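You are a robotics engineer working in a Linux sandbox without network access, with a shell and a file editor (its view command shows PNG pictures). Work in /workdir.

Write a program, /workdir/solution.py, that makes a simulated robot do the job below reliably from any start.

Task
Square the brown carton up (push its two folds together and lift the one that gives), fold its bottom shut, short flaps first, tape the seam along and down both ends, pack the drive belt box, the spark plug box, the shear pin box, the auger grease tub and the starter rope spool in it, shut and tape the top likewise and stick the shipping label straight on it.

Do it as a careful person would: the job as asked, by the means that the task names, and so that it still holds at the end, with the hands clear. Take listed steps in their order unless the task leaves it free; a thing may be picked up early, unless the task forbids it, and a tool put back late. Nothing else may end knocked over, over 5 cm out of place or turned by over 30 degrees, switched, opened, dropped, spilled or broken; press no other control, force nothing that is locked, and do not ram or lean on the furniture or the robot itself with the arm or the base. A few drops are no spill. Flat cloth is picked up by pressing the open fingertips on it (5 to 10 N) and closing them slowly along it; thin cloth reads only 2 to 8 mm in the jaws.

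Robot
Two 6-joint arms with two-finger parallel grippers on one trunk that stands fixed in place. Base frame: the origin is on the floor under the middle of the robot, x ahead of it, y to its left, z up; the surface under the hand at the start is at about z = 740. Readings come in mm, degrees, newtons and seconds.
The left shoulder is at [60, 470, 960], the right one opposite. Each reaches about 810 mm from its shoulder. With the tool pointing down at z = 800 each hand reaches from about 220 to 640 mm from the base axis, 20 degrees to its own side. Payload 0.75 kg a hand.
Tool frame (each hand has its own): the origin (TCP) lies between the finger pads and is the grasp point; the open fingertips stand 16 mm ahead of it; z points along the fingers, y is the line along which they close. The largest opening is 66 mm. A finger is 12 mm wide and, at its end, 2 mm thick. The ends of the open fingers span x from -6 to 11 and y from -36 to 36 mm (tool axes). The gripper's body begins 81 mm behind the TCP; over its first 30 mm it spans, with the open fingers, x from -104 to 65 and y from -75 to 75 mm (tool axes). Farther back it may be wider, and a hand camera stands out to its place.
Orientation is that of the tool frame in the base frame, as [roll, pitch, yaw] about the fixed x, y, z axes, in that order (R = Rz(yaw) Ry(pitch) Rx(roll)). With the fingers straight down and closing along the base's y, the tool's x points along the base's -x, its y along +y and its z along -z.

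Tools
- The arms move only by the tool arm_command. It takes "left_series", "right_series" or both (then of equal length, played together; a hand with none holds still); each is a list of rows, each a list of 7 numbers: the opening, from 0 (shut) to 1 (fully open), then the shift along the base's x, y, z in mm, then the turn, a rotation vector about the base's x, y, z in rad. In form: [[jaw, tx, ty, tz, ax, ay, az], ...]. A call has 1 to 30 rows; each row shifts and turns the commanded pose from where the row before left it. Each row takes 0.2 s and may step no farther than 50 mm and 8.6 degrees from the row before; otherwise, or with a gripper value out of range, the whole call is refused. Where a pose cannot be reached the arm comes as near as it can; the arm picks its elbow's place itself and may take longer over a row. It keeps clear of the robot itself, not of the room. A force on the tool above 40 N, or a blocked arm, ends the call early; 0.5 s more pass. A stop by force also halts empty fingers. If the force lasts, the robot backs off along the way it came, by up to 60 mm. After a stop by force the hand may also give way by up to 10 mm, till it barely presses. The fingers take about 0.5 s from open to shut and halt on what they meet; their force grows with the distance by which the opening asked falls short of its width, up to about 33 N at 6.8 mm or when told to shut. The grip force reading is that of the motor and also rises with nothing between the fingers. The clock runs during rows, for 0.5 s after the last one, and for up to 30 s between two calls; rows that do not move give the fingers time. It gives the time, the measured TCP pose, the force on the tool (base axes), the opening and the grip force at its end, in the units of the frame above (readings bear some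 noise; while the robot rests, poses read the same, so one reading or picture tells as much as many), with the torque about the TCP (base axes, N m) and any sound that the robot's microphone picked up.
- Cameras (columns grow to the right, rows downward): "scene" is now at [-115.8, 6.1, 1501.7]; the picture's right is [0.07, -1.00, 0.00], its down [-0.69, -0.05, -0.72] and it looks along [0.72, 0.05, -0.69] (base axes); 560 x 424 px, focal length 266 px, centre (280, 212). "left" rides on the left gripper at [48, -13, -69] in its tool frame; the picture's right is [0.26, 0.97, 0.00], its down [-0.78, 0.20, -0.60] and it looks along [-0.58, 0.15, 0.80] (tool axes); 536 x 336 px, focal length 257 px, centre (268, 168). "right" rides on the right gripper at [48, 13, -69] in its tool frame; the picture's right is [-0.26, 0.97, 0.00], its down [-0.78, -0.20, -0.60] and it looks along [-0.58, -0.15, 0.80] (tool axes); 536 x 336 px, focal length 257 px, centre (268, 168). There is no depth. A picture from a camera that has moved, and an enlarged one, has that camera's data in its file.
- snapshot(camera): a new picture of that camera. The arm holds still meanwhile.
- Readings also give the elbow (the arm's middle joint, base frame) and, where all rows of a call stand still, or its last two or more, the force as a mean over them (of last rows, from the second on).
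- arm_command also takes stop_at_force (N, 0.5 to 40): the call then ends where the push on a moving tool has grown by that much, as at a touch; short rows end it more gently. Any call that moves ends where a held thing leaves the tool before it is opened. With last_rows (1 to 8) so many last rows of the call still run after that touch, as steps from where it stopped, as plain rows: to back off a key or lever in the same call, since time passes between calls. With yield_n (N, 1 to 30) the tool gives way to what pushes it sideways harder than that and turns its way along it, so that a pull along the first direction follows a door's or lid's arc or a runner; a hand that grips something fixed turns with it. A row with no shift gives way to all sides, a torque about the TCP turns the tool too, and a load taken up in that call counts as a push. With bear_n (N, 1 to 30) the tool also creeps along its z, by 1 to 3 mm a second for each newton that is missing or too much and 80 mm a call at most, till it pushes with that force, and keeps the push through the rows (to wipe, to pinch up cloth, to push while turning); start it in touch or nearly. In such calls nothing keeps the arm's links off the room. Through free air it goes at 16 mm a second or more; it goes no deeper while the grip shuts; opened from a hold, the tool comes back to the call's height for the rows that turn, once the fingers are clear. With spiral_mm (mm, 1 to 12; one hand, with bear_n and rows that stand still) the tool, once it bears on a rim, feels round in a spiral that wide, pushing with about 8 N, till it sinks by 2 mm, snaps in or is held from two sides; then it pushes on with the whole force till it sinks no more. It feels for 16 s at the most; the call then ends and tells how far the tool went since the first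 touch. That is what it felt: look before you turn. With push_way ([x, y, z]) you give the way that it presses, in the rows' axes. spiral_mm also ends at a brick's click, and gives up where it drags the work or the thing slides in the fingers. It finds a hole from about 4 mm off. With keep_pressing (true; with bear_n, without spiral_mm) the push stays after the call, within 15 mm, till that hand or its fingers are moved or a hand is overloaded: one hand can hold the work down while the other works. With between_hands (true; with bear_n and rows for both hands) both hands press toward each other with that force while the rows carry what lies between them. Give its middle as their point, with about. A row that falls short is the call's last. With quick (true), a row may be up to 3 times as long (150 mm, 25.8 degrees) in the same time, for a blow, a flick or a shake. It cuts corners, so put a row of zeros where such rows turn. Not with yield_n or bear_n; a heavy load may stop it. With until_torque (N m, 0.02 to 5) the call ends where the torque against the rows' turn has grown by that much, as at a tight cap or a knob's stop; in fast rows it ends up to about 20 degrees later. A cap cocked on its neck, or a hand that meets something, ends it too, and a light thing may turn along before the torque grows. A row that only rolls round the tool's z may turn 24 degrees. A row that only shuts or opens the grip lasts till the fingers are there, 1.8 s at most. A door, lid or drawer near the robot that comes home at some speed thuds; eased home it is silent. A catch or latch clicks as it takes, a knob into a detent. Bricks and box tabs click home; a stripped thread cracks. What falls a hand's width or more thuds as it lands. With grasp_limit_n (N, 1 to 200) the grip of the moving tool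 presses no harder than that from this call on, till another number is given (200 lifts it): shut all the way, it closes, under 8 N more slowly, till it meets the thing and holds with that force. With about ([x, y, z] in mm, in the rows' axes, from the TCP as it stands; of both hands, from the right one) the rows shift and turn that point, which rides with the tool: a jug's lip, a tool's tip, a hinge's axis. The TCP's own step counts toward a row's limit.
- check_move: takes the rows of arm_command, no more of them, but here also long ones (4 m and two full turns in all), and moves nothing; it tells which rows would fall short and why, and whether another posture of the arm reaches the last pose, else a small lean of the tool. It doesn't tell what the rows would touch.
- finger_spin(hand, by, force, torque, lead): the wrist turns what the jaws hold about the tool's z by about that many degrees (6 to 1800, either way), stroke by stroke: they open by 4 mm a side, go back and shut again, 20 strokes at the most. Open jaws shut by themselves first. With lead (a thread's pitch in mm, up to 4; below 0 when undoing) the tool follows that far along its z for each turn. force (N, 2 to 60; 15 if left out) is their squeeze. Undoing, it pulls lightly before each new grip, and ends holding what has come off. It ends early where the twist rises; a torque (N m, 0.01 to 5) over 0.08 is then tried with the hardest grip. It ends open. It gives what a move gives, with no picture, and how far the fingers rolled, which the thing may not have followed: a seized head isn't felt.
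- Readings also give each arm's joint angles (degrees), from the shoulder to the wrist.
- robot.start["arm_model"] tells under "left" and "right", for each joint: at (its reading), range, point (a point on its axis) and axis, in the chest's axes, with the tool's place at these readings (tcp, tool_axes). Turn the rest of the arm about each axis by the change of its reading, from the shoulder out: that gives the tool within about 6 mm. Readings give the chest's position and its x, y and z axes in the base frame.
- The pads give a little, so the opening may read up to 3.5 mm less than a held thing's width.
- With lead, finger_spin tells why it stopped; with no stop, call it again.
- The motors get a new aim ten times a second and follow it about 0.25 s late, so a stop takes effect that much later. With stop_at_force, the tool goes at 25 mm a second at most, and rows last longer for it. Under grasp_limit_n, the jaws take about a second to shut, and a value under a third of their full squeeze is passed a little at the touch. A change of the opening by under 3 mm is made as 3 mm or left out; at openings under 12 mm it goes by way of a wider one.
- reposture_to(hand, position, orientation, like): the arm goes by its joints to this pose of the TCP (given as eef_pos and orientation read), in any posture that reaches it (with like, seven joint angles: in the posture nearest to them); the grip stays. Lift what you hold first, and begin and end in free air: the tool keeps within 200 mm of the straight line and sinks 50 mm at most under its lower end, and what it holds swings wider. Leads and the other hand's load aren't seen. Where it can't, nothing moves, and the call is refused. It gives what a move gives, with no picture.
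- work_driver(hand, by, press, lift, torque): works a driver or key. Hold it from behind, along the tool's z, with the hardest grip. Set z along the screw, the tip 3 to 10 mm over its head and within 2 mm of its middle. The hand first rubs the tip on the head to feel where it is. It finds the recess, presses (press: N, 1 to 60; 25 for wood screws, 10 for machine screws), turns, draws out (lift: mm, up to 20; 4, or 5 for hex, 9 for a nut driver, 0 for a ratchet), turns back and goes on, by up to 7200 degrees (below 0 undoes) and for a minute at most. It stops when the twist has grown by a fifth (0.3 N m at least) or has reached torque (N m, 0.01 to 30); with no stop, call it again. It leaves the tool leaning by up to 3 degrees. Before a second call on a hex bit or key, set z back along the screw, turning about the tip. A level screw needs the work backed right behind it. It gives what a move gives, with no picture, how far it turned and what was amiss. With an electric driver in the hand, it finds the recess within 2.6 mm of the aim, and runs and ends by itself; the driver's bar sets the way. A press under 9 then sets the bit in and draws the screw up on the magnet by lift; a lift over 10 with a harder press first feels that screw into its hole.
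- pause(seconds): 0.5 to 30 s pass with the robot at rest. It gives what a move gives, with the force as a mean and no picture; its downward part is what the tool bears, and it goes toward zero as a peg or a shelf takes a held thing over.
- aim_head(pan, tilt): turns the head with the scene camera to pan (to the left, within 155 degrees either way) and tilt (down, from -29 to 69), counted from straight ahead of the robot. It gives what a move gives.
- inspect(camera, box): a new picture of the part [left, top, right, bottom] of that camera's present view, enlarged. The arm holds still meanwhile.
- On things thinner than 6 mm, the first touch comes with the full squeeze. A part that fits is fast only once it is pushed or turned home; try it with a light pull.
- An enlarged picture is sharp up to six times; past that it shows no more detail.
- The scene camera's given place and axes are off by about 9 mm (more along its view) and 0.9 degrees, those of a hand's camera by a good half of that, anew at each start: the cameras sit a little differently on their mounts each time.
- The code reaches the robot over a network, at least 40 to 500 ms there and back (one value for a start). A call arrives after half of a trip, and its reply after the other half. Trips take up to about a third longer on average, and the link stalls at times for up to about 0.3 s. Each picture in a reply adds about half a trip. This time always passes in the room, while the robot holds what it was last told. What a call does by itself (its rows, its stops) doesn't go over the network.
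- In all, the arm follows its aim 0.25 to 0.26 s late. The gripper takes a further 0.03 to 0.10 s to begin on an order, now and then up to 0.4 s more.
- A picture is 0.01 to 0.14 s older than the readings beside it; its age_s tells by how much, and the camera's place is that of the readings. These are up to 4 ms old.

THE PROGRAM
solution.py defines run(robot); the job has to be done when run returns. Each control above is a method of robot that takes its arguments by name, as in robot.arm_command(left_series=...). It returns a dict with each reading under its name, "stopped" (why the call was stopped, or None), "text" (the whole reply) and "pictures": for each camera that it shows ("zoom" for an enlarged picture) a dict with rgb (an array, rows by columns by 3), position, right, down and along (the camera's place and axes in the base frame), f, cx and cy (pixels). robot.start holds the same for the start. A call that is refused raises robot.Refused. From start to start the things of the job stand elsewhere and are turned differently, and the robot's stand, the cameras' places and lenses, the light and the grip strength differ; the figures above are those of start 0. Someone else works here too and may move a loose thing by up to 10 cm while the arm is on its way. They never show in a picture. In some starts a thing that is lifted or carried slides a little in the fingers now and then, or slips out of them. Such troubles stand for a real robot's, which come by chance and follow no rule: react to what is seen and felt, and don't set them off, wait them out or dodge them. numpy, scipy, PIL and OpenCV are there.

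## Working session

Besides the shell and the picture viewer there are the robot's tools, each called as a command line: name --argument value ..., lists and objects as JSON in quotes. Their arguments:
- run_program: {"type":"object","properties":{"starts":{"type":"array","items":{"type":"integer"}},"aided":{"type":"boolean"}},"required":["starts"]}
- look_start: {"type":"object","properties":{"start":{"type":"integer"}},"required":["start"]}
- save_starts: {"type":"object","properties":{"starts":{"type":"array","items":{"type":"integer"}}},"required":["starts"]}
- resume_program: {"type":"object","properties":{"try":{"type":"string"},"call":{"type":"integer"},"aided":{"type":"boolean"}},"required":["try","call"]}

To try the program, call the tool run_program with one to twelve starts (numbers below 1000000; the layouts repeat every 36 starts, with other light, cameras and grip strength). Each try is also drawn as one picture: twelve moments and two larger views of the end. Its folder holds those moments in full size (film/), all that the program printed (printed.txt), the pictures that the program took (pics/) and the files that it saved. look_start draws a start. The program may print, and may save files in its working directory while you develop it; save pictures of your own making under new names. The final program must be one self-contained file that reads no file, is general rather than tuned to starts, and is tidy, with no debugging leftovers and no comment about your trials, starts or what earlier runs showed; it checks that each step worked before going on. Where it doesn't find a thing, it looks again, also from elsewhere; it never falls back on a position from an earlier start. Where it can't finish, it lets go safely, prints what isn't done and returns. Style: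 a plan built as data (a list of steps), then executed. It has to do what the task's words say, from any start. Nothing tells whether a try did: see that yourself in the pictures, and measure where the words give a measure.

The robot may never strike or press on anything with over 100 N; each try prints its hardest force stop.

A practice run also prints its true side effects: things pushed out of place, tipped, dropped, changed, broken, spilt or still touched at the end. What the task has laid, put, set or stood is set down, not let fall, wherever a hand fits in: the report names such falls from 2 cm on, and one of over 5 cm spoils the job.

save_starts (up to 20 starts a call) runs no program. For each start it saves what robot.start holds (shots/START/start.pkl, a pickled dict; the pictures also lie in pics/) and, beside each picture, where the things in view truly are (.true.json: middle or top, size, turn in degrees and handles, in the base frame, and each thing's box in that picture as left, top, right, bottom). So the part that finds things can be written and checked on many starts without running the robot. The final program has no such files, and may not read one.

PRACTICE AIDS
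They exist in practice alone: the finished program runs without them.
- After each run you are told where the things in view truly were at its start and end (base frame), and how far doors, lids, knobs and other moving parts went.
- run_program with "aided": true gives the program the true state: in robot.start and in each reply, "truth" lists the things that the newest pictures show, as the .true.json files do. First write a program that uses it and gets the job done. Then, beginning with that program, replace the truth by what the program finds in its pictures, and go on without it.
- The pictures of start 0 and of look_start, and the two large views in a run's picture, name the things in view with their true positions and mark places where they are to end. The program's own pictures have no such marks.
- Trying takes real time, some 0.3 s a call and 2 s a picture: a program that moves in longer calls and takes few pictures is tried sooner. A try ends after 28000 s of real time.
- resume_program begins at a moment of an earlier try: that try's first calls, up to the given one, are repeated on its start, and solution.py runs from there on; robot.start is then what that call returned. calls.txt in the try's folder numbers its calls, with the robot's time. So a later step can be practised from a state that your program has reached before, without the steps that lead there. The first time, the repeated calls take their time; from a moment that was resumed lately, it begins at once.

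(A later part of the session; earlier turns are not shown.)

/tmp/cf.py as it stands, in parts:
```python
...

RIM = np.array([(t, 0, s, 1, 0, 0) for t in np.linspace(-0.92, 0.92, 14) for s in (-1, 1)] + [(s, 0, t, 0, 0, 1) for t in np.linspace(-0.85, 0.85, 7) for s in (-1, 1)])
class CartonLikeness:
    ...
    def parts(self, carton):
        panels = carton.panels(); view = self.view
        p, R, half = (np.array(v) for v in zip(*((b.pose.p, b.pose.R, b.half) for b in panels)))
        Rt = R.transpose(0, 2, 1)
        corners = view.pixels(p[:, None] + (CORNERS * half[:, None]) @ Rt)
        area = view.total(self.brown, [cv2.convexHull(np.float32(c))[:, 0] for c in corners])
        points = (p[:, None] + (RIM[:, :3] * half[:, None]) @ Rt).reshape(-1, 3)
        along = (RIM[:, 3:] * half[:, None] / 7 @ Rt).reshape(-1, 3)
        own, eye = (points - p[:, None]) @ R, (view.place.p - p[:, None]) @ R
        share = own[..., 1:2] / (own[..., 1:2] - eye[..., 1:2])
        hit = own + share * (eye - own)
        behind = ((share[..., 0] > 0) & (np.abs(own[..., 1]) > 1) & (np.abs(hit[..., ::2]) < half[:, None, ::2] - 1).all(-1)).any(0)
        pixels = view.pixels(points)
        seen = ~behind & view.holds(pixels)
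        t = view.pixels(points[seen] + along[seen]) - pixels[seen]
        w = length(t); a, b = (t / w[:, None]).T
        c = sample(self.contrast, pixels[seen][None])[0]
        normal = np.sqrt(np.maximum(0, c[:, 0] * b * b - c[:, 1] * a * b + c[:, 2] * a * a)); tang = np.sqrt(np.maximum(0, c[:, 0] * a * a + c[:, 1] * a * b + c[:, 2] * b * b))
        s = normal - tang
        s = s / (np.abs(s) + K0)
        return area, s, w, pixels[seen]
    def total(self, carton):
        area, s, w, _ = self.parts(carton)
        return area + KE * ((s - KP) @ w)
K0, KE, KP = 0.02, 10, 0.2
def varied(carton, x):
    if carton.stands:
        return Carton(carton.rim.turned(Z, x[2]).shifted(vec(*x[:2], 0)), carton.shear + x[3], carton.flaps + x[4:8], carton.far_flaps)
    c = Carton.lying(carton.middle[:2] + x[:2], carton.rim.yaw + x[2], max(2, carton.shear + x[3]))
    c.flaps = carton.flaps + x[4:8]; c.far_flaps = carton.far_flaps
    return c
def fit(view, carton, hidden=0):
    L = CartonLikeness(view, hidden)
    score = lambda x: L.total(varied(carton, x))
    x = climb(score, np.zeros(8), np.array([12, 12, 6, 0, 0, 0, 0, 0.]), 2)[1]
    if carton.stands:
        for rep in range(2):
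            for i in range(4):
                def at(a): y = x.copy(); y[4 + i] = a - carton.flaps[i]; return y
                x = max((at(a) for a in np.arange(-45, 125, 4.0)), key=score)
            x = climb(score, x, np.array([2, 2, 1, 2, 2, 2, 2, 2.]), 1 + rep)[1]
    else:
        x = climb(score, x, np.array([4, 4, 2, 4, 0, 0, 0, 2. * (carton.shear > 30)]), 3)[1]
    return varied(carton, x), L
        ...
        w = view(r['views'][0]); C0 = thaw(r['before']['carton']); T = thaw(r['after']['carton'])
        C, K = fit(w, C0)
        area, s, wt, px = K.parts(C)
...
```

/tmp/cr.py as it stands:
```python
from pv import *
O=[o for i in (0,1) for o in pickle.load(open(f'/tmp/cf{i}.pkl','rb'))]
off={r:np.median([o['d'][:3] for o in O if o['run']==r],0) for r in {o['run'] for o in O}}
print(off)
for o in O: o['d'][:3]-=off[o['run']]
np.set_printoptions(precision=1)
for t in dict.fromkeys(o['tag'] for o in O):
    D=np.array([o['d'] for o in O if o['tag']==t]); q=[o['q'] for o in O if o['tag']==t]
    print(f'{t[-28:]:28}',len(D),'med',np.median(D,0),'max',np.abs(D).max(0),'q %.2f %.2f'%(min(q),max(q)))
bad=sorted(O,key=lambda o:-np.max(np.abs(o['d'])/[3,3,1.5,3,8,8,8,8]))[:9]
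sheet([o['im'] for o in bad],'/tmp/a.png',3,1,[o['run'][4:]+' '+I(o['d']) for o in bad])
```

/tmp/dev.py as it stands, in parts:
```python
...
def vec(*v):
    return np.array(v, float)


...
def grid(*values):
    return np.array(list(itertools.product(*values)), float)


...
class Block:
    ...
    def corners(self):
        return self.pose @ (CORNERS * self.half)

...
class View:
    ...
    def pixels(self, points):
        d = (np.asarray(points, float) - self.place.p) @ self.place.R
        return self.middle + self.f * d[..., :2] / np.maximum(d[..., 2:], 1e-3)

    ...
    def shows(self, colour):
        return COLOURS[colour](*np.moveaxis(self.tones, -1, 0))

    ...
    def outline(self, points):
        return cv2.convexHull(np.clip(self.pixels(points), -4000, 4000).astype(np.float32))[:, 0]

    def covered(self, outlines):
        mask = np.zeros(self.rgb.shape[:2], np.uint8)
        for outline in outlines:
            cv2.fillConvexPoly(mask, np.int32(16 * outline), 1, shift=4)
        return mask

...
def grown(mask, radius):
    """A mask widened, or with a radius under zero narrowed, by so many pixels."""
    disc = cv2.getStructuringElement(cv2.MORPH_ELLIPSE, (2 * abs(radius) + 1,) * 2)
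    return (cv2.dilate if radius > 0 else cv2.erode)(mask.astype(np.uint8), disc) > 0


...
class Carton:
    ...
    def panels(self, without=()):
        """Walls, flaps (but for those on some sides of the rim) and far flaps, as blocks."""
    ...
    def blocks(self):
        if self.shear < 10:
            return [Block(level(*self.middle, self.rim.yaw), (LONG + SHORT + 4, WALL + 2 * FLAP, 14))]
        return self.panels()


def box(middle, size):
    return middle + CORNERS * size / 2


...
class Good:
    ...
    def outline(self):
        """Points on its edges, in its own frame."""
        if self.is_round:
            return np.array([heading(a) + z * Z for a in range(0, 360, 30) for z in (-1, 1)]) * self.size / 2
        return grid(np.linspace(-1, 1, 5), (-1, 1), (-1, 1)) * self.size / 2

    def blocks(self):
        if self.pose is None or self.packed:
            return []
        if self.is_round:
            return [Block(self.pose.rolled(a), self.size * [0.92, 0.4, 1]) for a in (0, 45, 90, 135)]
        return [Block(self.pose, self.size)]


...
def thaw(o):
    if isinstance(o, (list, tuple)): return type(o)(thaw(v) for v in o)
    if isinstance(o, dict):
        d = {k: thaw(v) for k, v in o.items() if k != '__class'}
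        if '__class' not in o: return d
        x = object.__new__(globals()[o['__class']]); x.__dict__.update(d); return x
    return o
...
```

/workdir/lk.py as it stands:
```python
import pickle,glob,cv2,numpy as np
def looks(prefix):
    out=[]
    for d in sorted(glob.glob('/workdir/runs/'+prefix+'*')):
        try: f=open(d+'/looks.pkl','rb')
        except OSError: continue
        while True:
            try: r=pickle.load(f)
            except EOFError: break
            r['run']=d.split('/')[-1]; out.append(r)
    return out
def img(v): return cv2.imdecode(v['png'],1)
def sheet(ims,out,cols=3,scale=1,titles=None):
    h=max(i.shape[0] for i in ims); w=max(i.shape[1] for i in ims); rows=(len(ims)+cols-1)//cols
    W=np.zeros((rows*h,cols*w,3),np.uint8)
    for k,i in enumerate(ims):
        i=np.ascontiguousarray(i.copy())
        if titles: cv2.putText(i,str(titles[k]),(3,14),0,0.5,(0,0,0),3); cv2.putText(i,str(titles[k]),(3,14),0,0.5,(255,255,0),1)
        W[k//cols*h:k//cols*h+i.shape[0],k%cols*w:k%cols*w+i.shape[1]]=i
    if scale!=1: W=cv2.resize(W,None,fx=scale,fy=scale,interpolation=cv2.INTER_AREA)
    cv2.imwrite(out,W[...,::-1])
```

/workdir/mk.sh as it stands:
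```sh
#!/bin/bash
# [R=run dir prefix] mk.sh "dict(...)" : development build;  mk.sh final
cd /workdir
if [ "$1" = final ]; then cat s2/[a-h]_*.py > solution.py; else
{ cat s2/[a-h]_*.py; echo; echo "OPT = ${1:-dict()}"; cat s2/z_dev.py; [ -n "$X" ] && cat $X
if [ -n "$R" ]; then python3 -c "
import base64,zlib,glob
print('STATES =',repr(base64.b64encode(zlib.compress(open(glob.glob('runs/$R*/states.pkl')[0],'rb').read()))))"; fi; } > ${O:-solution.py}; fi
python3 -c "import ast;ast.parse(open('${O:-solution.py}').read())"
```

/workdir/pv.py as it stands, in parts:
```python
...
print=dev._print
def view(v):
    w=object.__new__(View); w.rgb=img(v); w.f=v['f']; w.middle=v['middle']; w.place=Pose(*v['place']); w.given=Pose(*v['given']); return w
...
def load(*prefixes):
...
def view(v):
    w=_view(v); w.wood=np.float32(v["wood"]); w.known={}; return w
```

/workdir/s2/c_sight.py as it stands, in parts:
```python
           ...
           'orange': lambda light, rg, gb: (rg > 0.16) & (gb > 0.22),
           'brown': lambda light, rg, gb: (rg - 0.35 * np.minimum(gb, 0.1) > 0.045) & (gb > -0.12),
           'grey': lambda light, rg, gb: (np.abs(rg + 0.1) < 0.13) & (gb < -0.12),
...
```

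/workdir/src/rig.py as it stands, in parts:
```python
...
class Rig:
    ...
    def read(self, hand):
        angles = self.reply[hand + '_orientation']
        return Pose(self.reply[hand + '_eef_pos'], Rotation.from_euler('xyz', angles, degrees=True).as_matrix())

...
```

View /tmp/a.png

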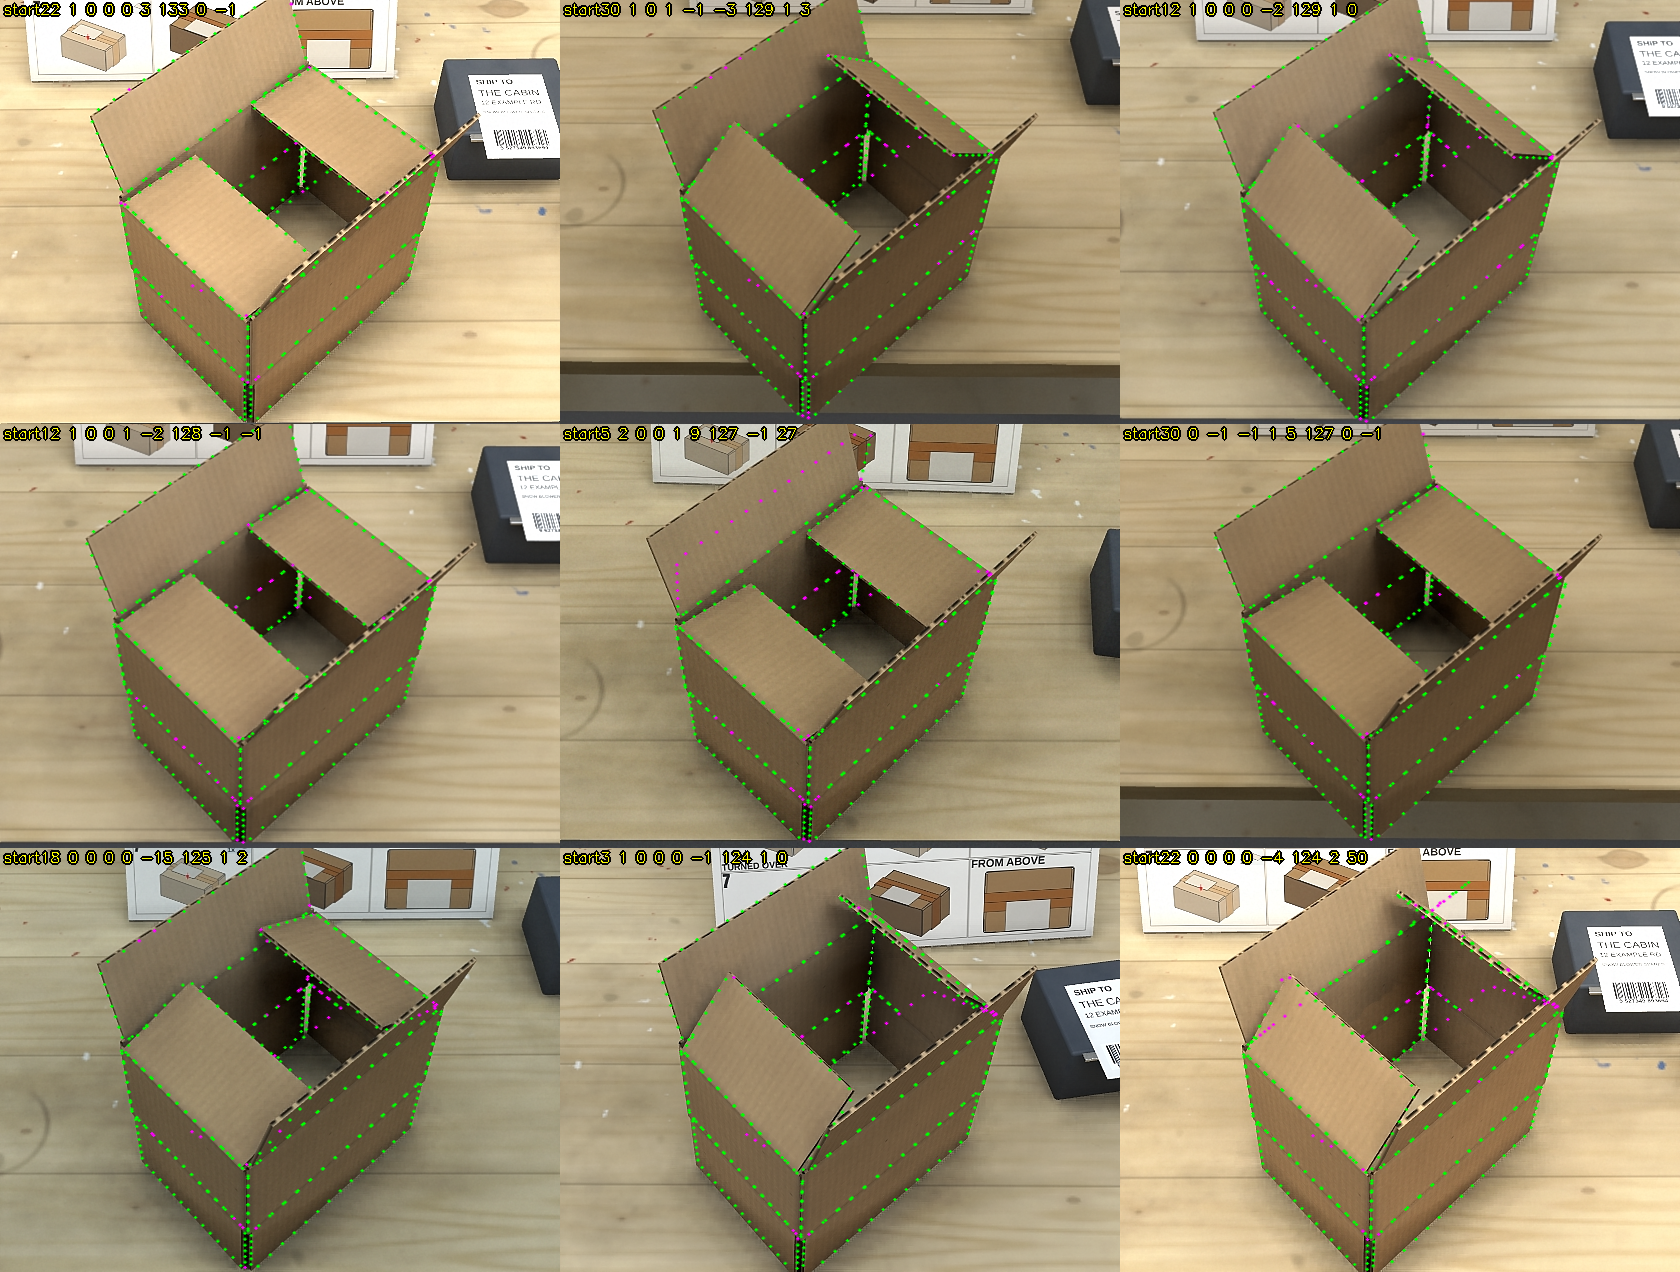

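```bash
cd /workdir && python3 - <<'E'
s=open('/tmp/cf.py').read()
s=s.replace("""        return area, s, w, pixels[seen]
""","""        P = np.float32(pixels[seen]); T = np.float32(t / w[:, None]); N = T[:, ::-1] * np.float32([1, -1])
        off = np.abs(P @ N.T - (P * N).sum(1)); on = np.abs(P @ T.T - (P * T).sum(1))
        many = (np.clip(1.5 - off / 5, 0, 1) * np.maximum(0, 1 - on / np.float32(w)) * (T @ T.T) ** 2).sum(1)
        return area, s, w / many, pixels[seen]
""")
s=s.replace("RIM[:, 3:] * half[:, None] / 7 @ Rt","RIM[:, 3:] * half[:, None] @ Rt")
s=s.replace("(t, 0, s, 1, 0, 0)","(t, 0, s, 1 / 7, 0, 0)").replace("(s, 0, t, 0, 0, 1)","(s, 0, t, 0, 0, 2 / 7)")
s=s.replace("score = lambda x: L.total(varied(carton, x))","score = lambda x: L.total(varied(carton, x)) - PR * np.minimum(np.abs(x[4:8]), 40).sum()")
s=s.replace("np.arange(-45, 125, 4.0)","np.arange(-45, (120, 93)[i % 2], 4.0)")
s=s.replace("K0, KE, KP = 0.02, 10, 0.2","K0, KE, KP, PR = 0.02, 20, 0.35, 10")
s=s.replace("C, K = fit(w, C0)","C, K = fit(w, C0, 0, thaw(r['before']['leaflet']))").replace("def fit(view, carton, hidden=0):\n    L = CartonLikeness(view, hidden)","def fit(view, carton, hidden=0, leaflet=None):\n    L = CartonLikeness(view, hidden)\n    if leaflet: m = view.covered([view.outline(b.corners()) for b in leaflet.blocks()]); L.brown = np.minimum(L.brown, 1 - 0.8 * np.float32(m))")
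open('/tmp/cf.py','w').write(s)
E
python3 /tmp/cf.py 0 2 & (sleep 3; python3 /tmp/cf.py 1 2); wait; python3 /tmp/cr.py
```

```text
1.7130456410921537
1.794651174545288
{'079_start18': array([-3. ,  0.1,  0.1]), '079_start22': array([-2.1,  1.3,  0.1]), '082_start30': array([ 2.2,  0.6, -0.5]), '082_start22': array([-2.4,  1.6,  0.3]), '077_start22': array([-0.5,  1.5, -0.2]), '079_start3': array([-4.4,  3.8,  0.4]), '082_start12': array([1.9, 2.2, 0.1]), '079_start12': array([ 3.1,  2.5, -0.3]), '082_start5': array([-0.5,  1.7, -0.3])}
w the flat carton into reach 11 med [ 1.4 -0.3 -0.1  0.   0.   0.   0.   0. ] max [2.3 0.7 0.5 0.5 0.  0.2 0.  0. ] q 0.56 0.59
stand it bottom up           8 med [-0.6  0.1  0.   0.4  1.4 -0.8  0.7 -2. ] max [ 1.5  0.4  0.9  1.6  2.5 14.3  1.5  2.6] q 0.62 0.68
fold the short bottom flaps  3 med [-0.   0.5  0.   0.   2.9 76.   0.3  3.5] max [18.6 32.7 21.  19.5 87.9 76.   0.8 56. ] q 0.22 0.64
square the carton up         12 med [ 0.3 -0.  -0.1  0.   0.   0.  -0.1  0. ] max [2.6 0.9 0.7 1.3 0.1 0.1 0.1 2. ] q 0.57 0.71
make room for the carton     2 med [ 1.1 -0.  -0.   0.   0.   0.   0.   0. ] max [1.4 0.1 0.1 0.  0.  0.  0.  0. ] q 0.58 0.60
ld the short bottom flaps in 7 med [-0.1  0.   0.1  0.8  0.6  0.4  1.5 -3. ] max [1.  1.7 0.3 1.5 2.  2.4 3.  5. ] q 0.64 0.69
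 the short bottom flaps down 7 med [ 0.7 -0.2 -0.   0.6 -1.5  1.9  0.3 -1. ] max [ 1.6  1.   0.4  2.  13.5  3.1  1.9  2.4] q 0.65 0.72
fold the long bottom flaps   13 med [-0.1  0.5  0.   0.2  0.4 -1.  -2.1 -2.5] max [10.3 10.5  1.2  4.9 13.7 13.1 31.6 12.6] q 0.32 0.72
spread the long bottom flaps 8 med [ 0.2  0.   0.1  0.  -1.1  0.5  1.7  1.2] max [  2.    1.2   0.5   1.6   4.3 113.2   2.6  55.4] q 0.65 0.70
h to start taping its bottom 4 med [ 0.2 -0.2  0.   0.5 -1.6  3.3  0.   0.9] max [0.9 0.8 0.2 0.7 1.8 3.9 4.3 1.2] q 0.70 0.75
 to finish taping its bottom 4 med [ 0.1  0.  -0.3  0.   1.1 -6.3  0.  -3.3] max [0.9 0.1 0.7 0.5 3.7 6.3 8.4 4.8] q 0.65 0.71
turn the carton over         4 med [-0.5 -0.6 -0.1  0.5  0.9 -1.6  2.  -0.4] max [1.7 2.1 0.3 1.  3.  1.9 3.  0.8] q 0.68 0.72
spread the long top flaps    4 med [-0.5  0.2  0.1  0.2  1.   1.4  0.   1.1] max [0.8 0.8 0.5 1.4 2.2 1.9 1.  2. ] q 0.70 0.76
pack the spark plug box      4 med [-0.4  0.6 -0.2  0.   1.5  1.4  1.2  0.6] max [ 0.9  1.4  0.6  1.   2.2  2.2  2.  53.5] q 0.68 0.70
pack the auger grease tub    2 med [-0.3  0.7  0.   0.   1.7  1.7 -1.   0.8] max [0.5 0.9 0.1 0.  2.2 2.2 3.  1.5] q 0.70 0.72
old the short top flaps down 2 med [-0.6  0.3  0.5 -1.1 -1.1  2.   0.9  0.2] max [0.9 0.3 0.7 1.6 2.3 2.1 1.3 0.4] q 0.76 0.78
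each to start taping its top 2 med [-0.3 -0.1 -0.1  0.1  0.9 -0.1  0.9  0. ] max [0.6 0.6 0.2 0.1 2.4 1.6 3.8 0.6] q 0.78 0.80
ach to finish taping its top 2 med [-0.1 -0.  -0.4  0.  13.5 -3.4  7.4 -6. ] max [ 0.4  0.1  0.4  0.  22.1  4.8 10.   7.2] q 0.73 0.79
e carton clear of the feeder 1 med [ 1.4 -1.6  1.2  0.   3.  -3.2  2.5 -4.5] max [1.4 1.6 1.2 0.  3.  3.2 2.5 4.5] q 0.67 0.67
press the label on           2 med [  0.4  -0.8   0.6   0.    6.   -5.  -12.2  -2.2] max [ 1.4  1.6  1.2  0.  14.   6.7 19.   5.5] q 0.62 0.66
lay the label on the carton  2 med [  0.8  -0.9   0.5   0.    3.2   0.  -10.   -1. ] max [ 1.9  1.6  1.2  0.   7.5  3.8 19.   6. ] q 0.60 0.70
tape the bottom from one end 4 med [ 0.4 -0.3  0.1  0.  -0.7 -4.3  6.6 -3.5] max [1.2 0.6 0.3 0.  6.8 5.3 7.  3.8] q 0.62 0.68
 the bottom to the other end 4 med [ 0.1 -0.  -0.3  0.   1.7 -6.5  0.  -1.6] max [0.8 0.3 0.8 0.5 5.  9.1 0.  3.5] q 0.60 0.66
carton into reach to pack it 4 med [-0.3  0.2  0.3  0.   1.  -1.8 -0.5  0.2] max [0.6 0.7 0.5 0.5 2.2 2.  3.  2.4] q 0.67 0.72
pack the drive belt box      4 med [-0.   0.1  0.2  0.   0.8  1.7  1.   0.6] max [ 0.8  1.3  0.5  0.5  2.7  2.2  2.  52. ] q 0.68 0.70
pack the shear pin box       2 med [-0.8  0.5  0.2 -0.5  1.7  1.4 -1.2 26.1] max [ 1.   0.6  0.5  0.5  1.7  1.7  3.  52. ] q 0.68 0.69
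pack the starter rope spool  2 med [-0.3  1.1 -0.2  0.   1.7  1.3 -1.   0.8] max [0.5 1.4 0.2 0.  2.2 1.5 3.  1.5] q 0.69 0.72
fold the long top flaps      2 med [-0.1 -0.1  0.5 -0.2 -1.8 -6.   0.9  0.1] max [0.3 0.5 0.5 0.6 2.6 8.  1.8 0.5] q 0.77 0.79
tape the top from one end    2 med [ 0.4 -0.4  0.1  0.   4.   0.   4.8 -2. ] max [0.9 0.6 0.2 0.1 7.  2.8 5.  4.2] q 0.72 0.75
ape the top to the other end 2 med [-0.5 -0.4 -0.1  0.   0.  -4.2  6.5 -5.5] max [0.6 0.6 0.2 0.  0.  5.2 9.  6. ] q 0.63 0.65
```

View /tmp/a.png

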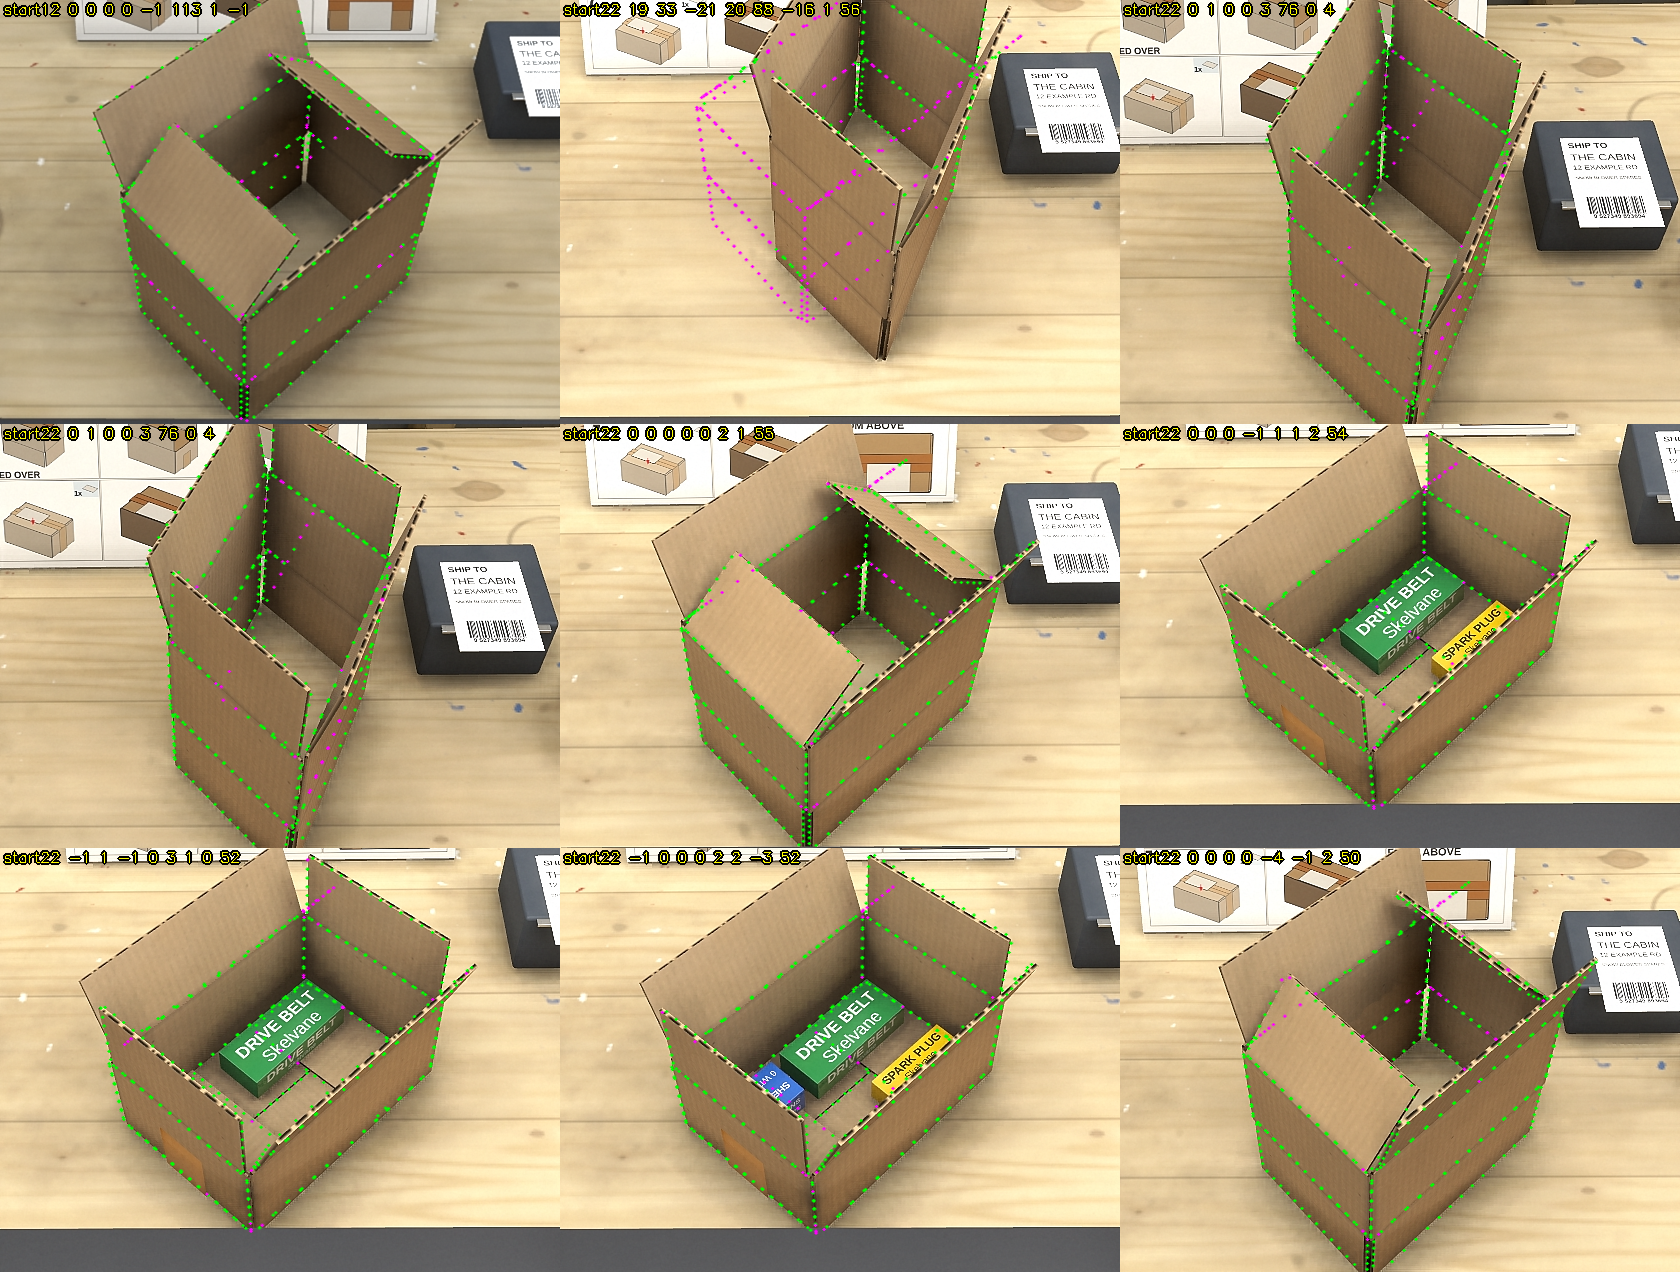

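```bash
cd /workdir && cat > /tmp/b.py <<'E'
from pv import *
L=load('079','082')
R=[r for r in L if r['kind']=='find_carton' and r['tag'] in('spread the long bottom flaps',)]
ims=[]
for r in R:
    w=view(r['views'][0]); t=w.tones
    v=t[...,1]-0.35*np.minimum(t[...,2],0.1)
    g=np.clip(128+v*1000,0,255).astype(np.uint8)
    ims.append(cv2.applyColorMap(g,cv2.COLORMAP_JET)[...,::-1]); 
    print(r['run'],w.wood)
sheet(ims,'/tmp/a.png',4,0.8,[r['run'] for r in R])
E
python3 /tmp/b.py
```

```text
079_start18 [5.1 0.  0.2]
079_start22 [5.3 0.1 0.2]
079_start3 [5.2 0.1 0.2]
082_start12 [5.2 0.1 0.2]
082_start22 [5.3 0.1 0.2]
082_start30 [5.1 0.1 0.2]
082_start5 [5.1 0.1 0.2]
```

View /tmp/a.png

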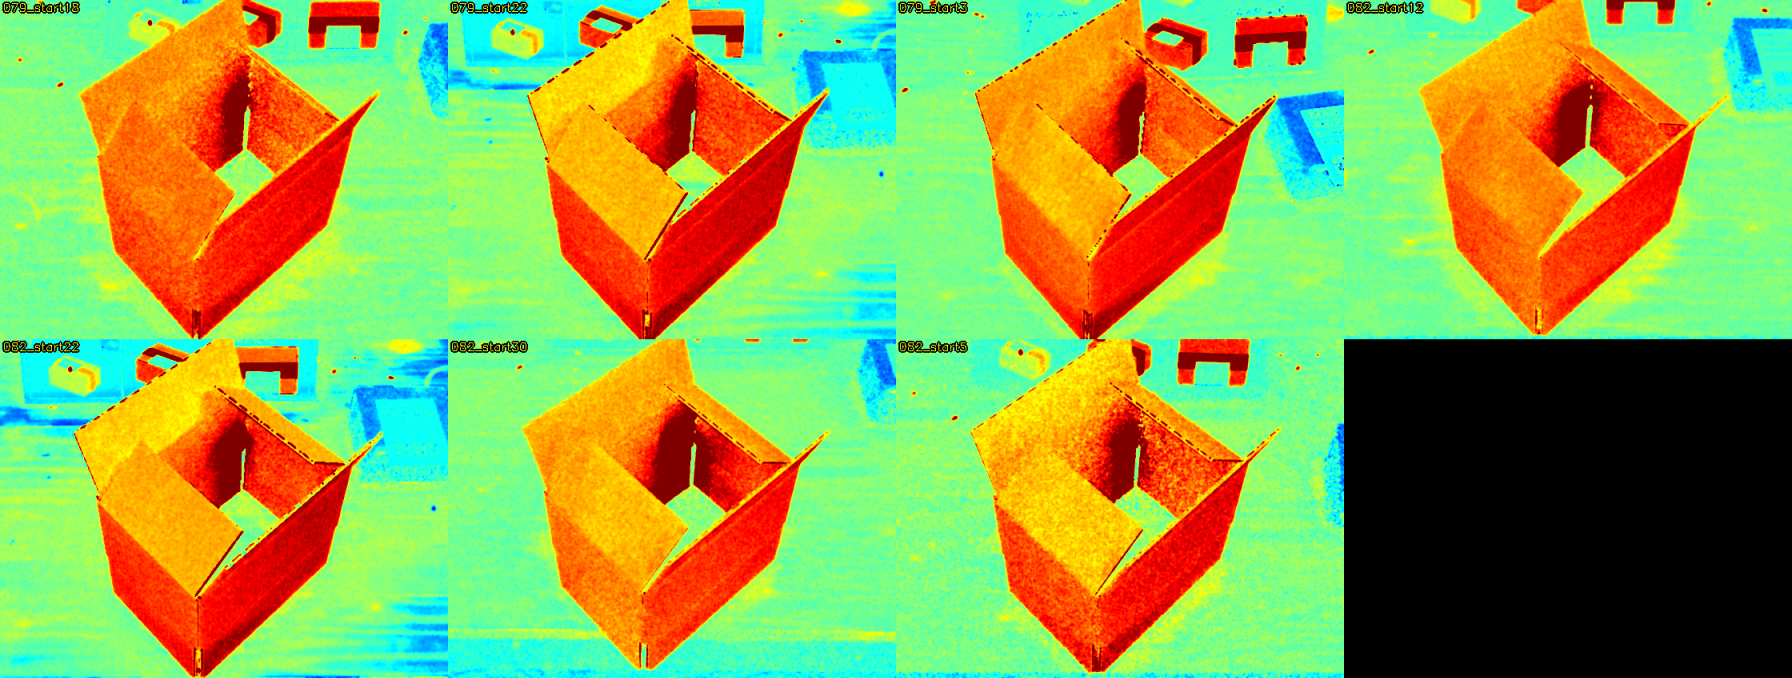

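```bash
cd /workdir && cat > /tmp/b.py <<'E'
from pv import *
from scipy.optimize import minimize
L=load('079','082')
R=[r for r in L if r['kind']=='find_carton']
A=[];B=[];rng=np.random.default_rng(0); names=[]
for r in R:
    w=view(r['views'][0]); t=w.tones; C=thaw(r['after']['carton'])
    m=w.covered([w.outline(b.corners()) for b in C.panels()])>0
    other=w.covered([w.outline(b.corners()) for k in('gun','feeder','leaflet') if r['after'][k] for b in thaw(r['after'][k]).blocks()]+[w.outline(box(vec(100,0,740),vec(270,1400,2)))])>0
    a=t[grown(m,-8)&~w.shows('green')&~w.shows('blue')&~w.shows('yellow')&~w.shows('grey')]; b=t[grown(m,40)&~grown(m,8)&~grown(other,12)]
    A.append(a[rng.integers(len(a),size=500)]); B.append(b[rng.integers(len(b),size=500)]); names.append((r['run'],r['tag']))
A,B=np.array(A),np.array(B)
f=lambda x,t: t[...,1]+x[0]*t[...,0]+x[1]*t[...,2]-x[2]
def loss(x): return np.mean(1/(1+np.exp(np.clip(f(x,A)/0.007,-40,40))))+np.mean(1/(1+np.exp(np.clip(-f(x,B)/0.007,-40,40))))
x=minimize(loss,[0.02,-0.3,0.02],method='Nelder-Mead').x; np.set_printoptions(precision=3); print(x,loss(x),loss([0,-0.35,0.045]))
ea,eb=(f(x,A)<0).mean(1),(f(x,B)>0).mean(1)
for i in np.argsort(-ea)[:5]: print('card',names[i],ea[i])
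for i in np.argsort(-eb)[:5]: print('wood',names[i],eb[i])
import matplotlib; matplotlib.use('Agg'); import matplotlib.pyplot as plt
fig,ax=plt.subplots(1,3,figsize=(18,6))
for D,c in((A,'r'),(B,'g')):
    D=D[:,:60].reshape(-1,3); ax[0].plot(D[:,0],D[:,1],c+',');ax[1].plot(D[:,2],D[:,1],c+','); ax[2].plot(D[:,0],D[:,1]+x[1]*D[:,2],c+',')
for a in ax: a.set_ylim(-.1,.3); a.grid()
ax[1].set_xlim(-.2,.4)
plt.tight_layout(); plt.savefig('/tmp/a.png')
E
python3 /tmp/b.py
```

```text
[-0.025  0.059  0.048] 0.04041263019144929 0.16954316
card ('082_start22', 'pack the drive belt box') 0.064
card ('082_start22', 'pack the shear pin box') 0.054
card ('082_start12', 'pack the spark plug box') 0.046
card ('082_start22', 'pack the spark plug box') 0.044
card ('082_start22', 'spread the long bottom flaps') 0.042
wood ('082_start30', 'spread the long top flaps') 0.074
wood ('082_start30', 'slide the carton into reach to finish taping its bottom') 0.066
wood ('082_start30', 'stand it bottom up') 0.052
wood ('082_start30', 'fold the long bottom flaps') 0.052
wood ('082_start30', 'pack the spark plug box') 0.05Traceback (most recent call last):
  File "/tmp/b.py", line 19, in <module>
    import matplotlib; matplotlib.use('Agg'); import matplotlib.pyplot as plt
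    ^^^^^^^^^^^^^^^^^
ModuleNotFoundError: No module named 'matplotlib'
```

View /tmp/a.png

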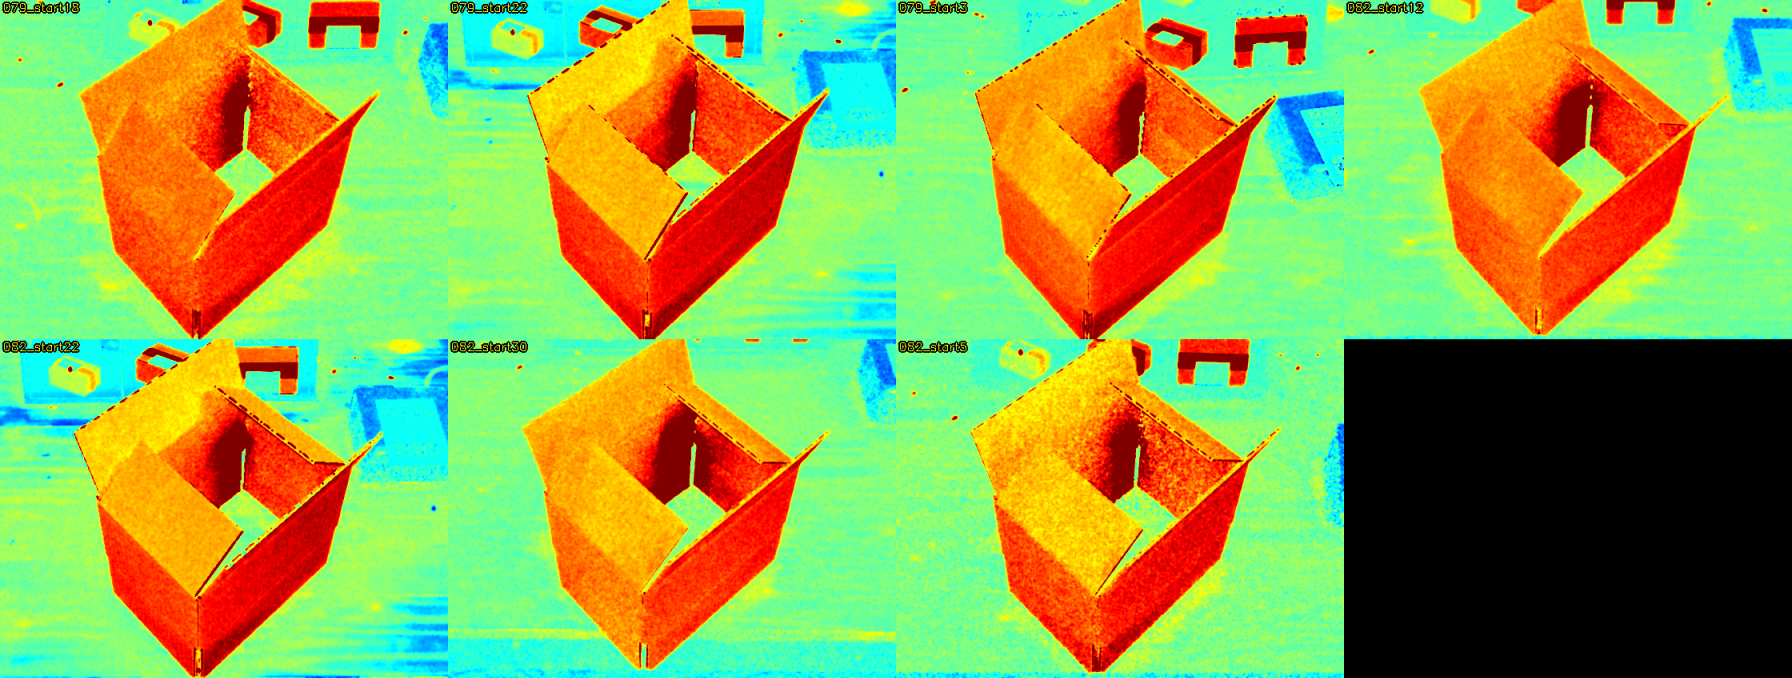

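```bash
cd /workdir && python3 - <<'E'
s=open('/tmp/b.py').read()
s=s[:s.index('import matplotlib')]+'''
ims=[]
for fx,rx in ((lambda D:D[:,0],(-1.5,0.5)),(lambda D:D[:,2],(-.25,.35))):
    im=np.full((700,800,3),255,np.uint8)
    for v in np.arange(-.1,.3,.05): y=int((.3-v)/.4*699); im[y]=200
    for D,c in((A,(255,0,0)),(B,(0,140,0))):
        D=D[:,:120].reshape(-1,3); X_=((fx(D)-rx[0])/(rx[1]-rx[0])*799).astype(int).clip(0,799); Y_=((.3-D[:,1])/.4*699).astype(int).clip(0,699); im[Y_,X_]=c
    im[:,int(-rx[0]/(rx[1]-rx[0])*799)]=100
    ims.append(im)
sheet(ims,'/tmp/a.png',2)
for x0 in ([0.02,-0.3,0.02],[0,-0.2,0.03],[0.05,-0.1,0.02],[0,0,0.03]):
    o=minimize(loss,x0,method='Powell'); print(o.x,o.fun)
'''
open('/tmp/b.py','w').write(s)
E
python3 /tmp/b.py | tail -4
```

```text
[-0.024  0.059  0.048] 0.040412672306104874
[-0.025  0.059  0.048] 0.040412630481502274
[-0.025  0.059  0.048] 0.04041263017663889
[-0.025  0.059  0.048] 0.04041263001713741
```

View /tmp/a.png

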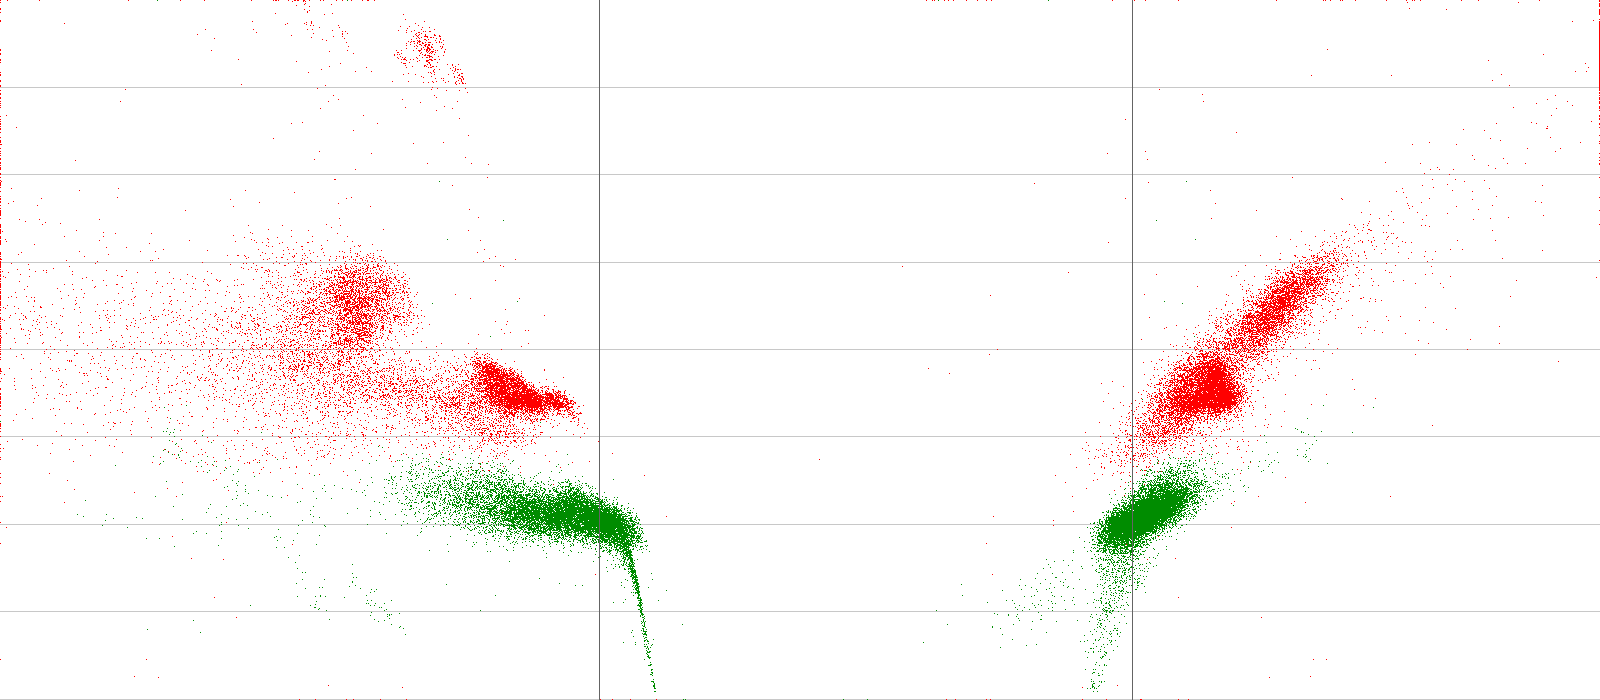

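```bash
cd /workdir && sed -i "s/(rg - 0.35 \* np.minimum(gb, 0.1) > 0.045)/(rg - 0.3 * np.minimum(gb, 0.1) > 0.027)/" s2/c_sight.py && python3 /tmp/cf.py 0 2 & (cd /workdir; sleep 4; python3 /tmp/cf.py 1 2); wait; cd /workdir; python3 /tmp/cr.py
```

```text
1.5588528633117675
1.6616699402148907
{'082_start5': array([-0.6,  1.7, -0.3]), '079_start18': array([-2.5,  0.1,  0.1]), '077_start22': array([-0.5,  1.6, -0.2]), '079_start12': array([ 2.6,  2.4, -0. ]), '079_start22': array([-2.5,  1.6,  0.3]), '082_start12': array([1.9, 2.3, 0.1]), '082_start22': array([-2.3,  1.6,  0.1]), '079_start3': array([-4.7,  3.8,  0.4]), '082_start30': array([ 2.3,  0.5, -0.5])}
w the flat carton into reach 11 med [ 0.9 -0.5 -0.1  0.   0.   0.   0.   0. ] max [2.8 0.9 0.4 1.  0.  0.2 0.  0. ] q 0.56 0.59
stand it bottom up           8 med [-0.9  0.   0.1  0.5  1.6 -0.3 -0.  -2. ] max [2.4 0.4 0.4 1.  2.5 1.2 1.  3. ] q 0.62 0.68
fold the short bottom flaps  3 med [ 0.   0.4  0.   0.5  2.9 76.   0.3  4. ] max [21.2 27.6 18.7 19.5 94.4 76.   5.8 52.5] q 0.22 0.65
square the carton up         12 med [ 0.4 -0.1 -0.1  0.   0.   0.  -0.1  0. ] max [2.  1.2 0.7 1.3 0.1 0.1 0.1 1.5] q 0.57 0.71
make room for the carton     2 med [ 1. -0. -0.  0.  0.  0.  0.  0.] max [1.1 0.  0.1 0.  0.  0.  0.  0. ] q 0.58 0.60
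ld the short bottom flaps in 7 med [ 0.  -0.1  0.   0.8  0.6 -0.1  1.5 -3. ] max [0.4 1.7 0.2 1.2 2.5 2.9 3.  5. ] q 0.64 0.69
 the short bottom flaps down 7 med [ 0.  -0.2 -0.   0.4  0.   1.7  0.3 -2. ] max [ 1.2  0.8  0.4  1.  15.   2.8  1.4  3.6] q 0.69 0.72
fold the long bottom flaps   13 med [-0.5  0.4 -0.   0.2 -0.2 -1.1 -1.9 -2. ] max [ 1.6  1.2  0.6  0.7  3.5 12.6 31.6 12.6] q 0.66 0.72
spread the long bottom flaps 8 med [ 0.1  0.   0.1  0.  -0.8  1.   1.3 -0.5] max [2.  1.2 0.5 1.6 4.3 3.1 3.  2.8] q 0.67 0.72
h to start taping its bottom 4 med [ 0.2 -0.2 -0.1  0.5 -0.8  2.3  0.3  0.9] max [1.  0.4 0.3 0.7 1.8 2.9 4.8 1.2] q 0.70 0.75
 to finish taping its bottom 4 med [ 0.2  0.1 -0.2  0.   1.1 -6.3  0.  -3.3] max [0.8 0.2 0.7 0.5 3.7 6.3 8.4 4.8] q 0.65 0.71
turn the carton over         4 med [-0.5 -0.7 -0.   0.2  0.7 -1.4  2.2 -0.2] max [2.2 2.  0.4 1.  3.  1.9 3.  1.2] q 0.69 0.72
spread the long top flaps    4 med [-0.6  0.4 -0.  -0.3  1.5  1.5 -0.2  0.1] max [1.2 0.9 0.5 0.6 2.2 1.7 1.  0.8] q 0.70 0.76
pack the spark plug box      4 med [-0.4  0.6  0.  -0.2  1.5  1.4 -0.5  0.1] max [1.4 1.5 0.6 0.5 2.2 2.2 2.  1. ] q 0.69 0.73
pack the auger grease tub    2 med [-0.3  0.7  0.1  0.   1.7  1.7 -1.   0.8] max [0.4 0.9 0.1 0.  2.2 2.2 3.  1.5] q 0.70 0.72
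old the short top flaps down 2 med [-0.6  0.3  0.6 -1.1 -1.1  2.   0.9  0. ] max [1.  0.3 0.8 1.6 2.3 2.1 1.3 0.4] q 0.76 0.78
each to start taping its top 2 med [-0.3 -0.1 -0.1  0.1  0.9 -0.1  0.9  0.2] max [0.7 0.7 0.2 0.1 2.4 1.6 3.8 0.6] q 0.78 0.80
ach to finish taping its top 2 med [-0.4 -0.  -0.5  0.  13.  -3.9  7.1 -6.2] max [ 0.5  0.1  0.5  0.  21.1  4.8 10.   7.7] q 0.73 0.78
e carton clear of the feeder 1 med [ 1.3 -1.6  1.4  0.   3.  -3.2  2.5 -4.5] max [1.3 1.6 1.4 0.  3.  3.2 2.5 4.5] q 0.67 0.67
press the label on           2 med [  0.4  -0.8   0.7   0.    6.   -5.  -12.2  -2.2] max [ 1.3  1.6  1.4  0.  14.   6.7 19.   5.5] q 0.62 0.66
lay the label on the carton  2 med [ 0.8 -0.9  0.5  0.   2.2  0.   4.  -0.2] max [1.8 1.6 1.4 0.  5.5 3.8 9.  4.5] q 0.63 0.70
tape the bottom from one end 4 med [ 0.4 -0.3  0.2  0.   2.8 -4.3  3.1 -3.3] max [ 1.2  0.6  0.4  0.5 27.4  5.3  7.   3.3] q 0.62 0.68
 the bottom to the other end 4 med [ 0.2 -0.  -0.3  0.   1.9 -5.8  0.  -1.4] max [0.8 0.2 0.6 0.5 5.  9.1 0.  3.5] q 0.60 0.66
carton into reach to pack it 4 med [-0.2 -0.1  0.2  0.   1.  -1.4 -2.   0. ] max [0.3 0.5 0.5 0.  1.2 1.8 2.  0.3] q 0.68 0.72
pack the drive belt box      4 med [-0.2  0.3  0.1 -0.5  1.2  1.4 -0.8  0.1] max [0.6 1.2 0.4 1.  2.2 2.2 1.  0.5] q 0.68 0.73
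pack the shear pin box       2 med [-0.3  0.8  0.  -0.2  2.   0.7 -2.2  0.8] max [0.4 0.9 0.1 0.5 2.2 1.2 2.5 1. ] q 0.69 0.72
pack the starter rope spool  2 med [-0.6  1.1 -0.1  0.   2.   1.3 -1.2  0.8] max [1.  1.4 0.1 0.  2.2 1.5 3.  1.5] q 0.69 0.72
fold the long top flaps      2 med [ 0.1 -0.1  0.4 -0.2 -1.6 -5.8  0.9  0.4] max [0.4 0.5 0.4 0.6 2.1 7.5 1.8 1. ] q 0.77 0.79
tape the top from one end    2 med [ 0.4 -0.4  0.2  0.   4.   0.   4.8 -2. ] max [1.  0.6 0.3 0.1 7.  2.8 5.  4.2] q 0.72 0.75
ape the top to the other end 2 med [-0.8 -0.2 -0.2  0.2 10.8 -4.   4.8 -5.8] max [ 0.9  0.6  0.2  0.5 21.5  4.7  5.5  6. ] q 0.64 0.65
```

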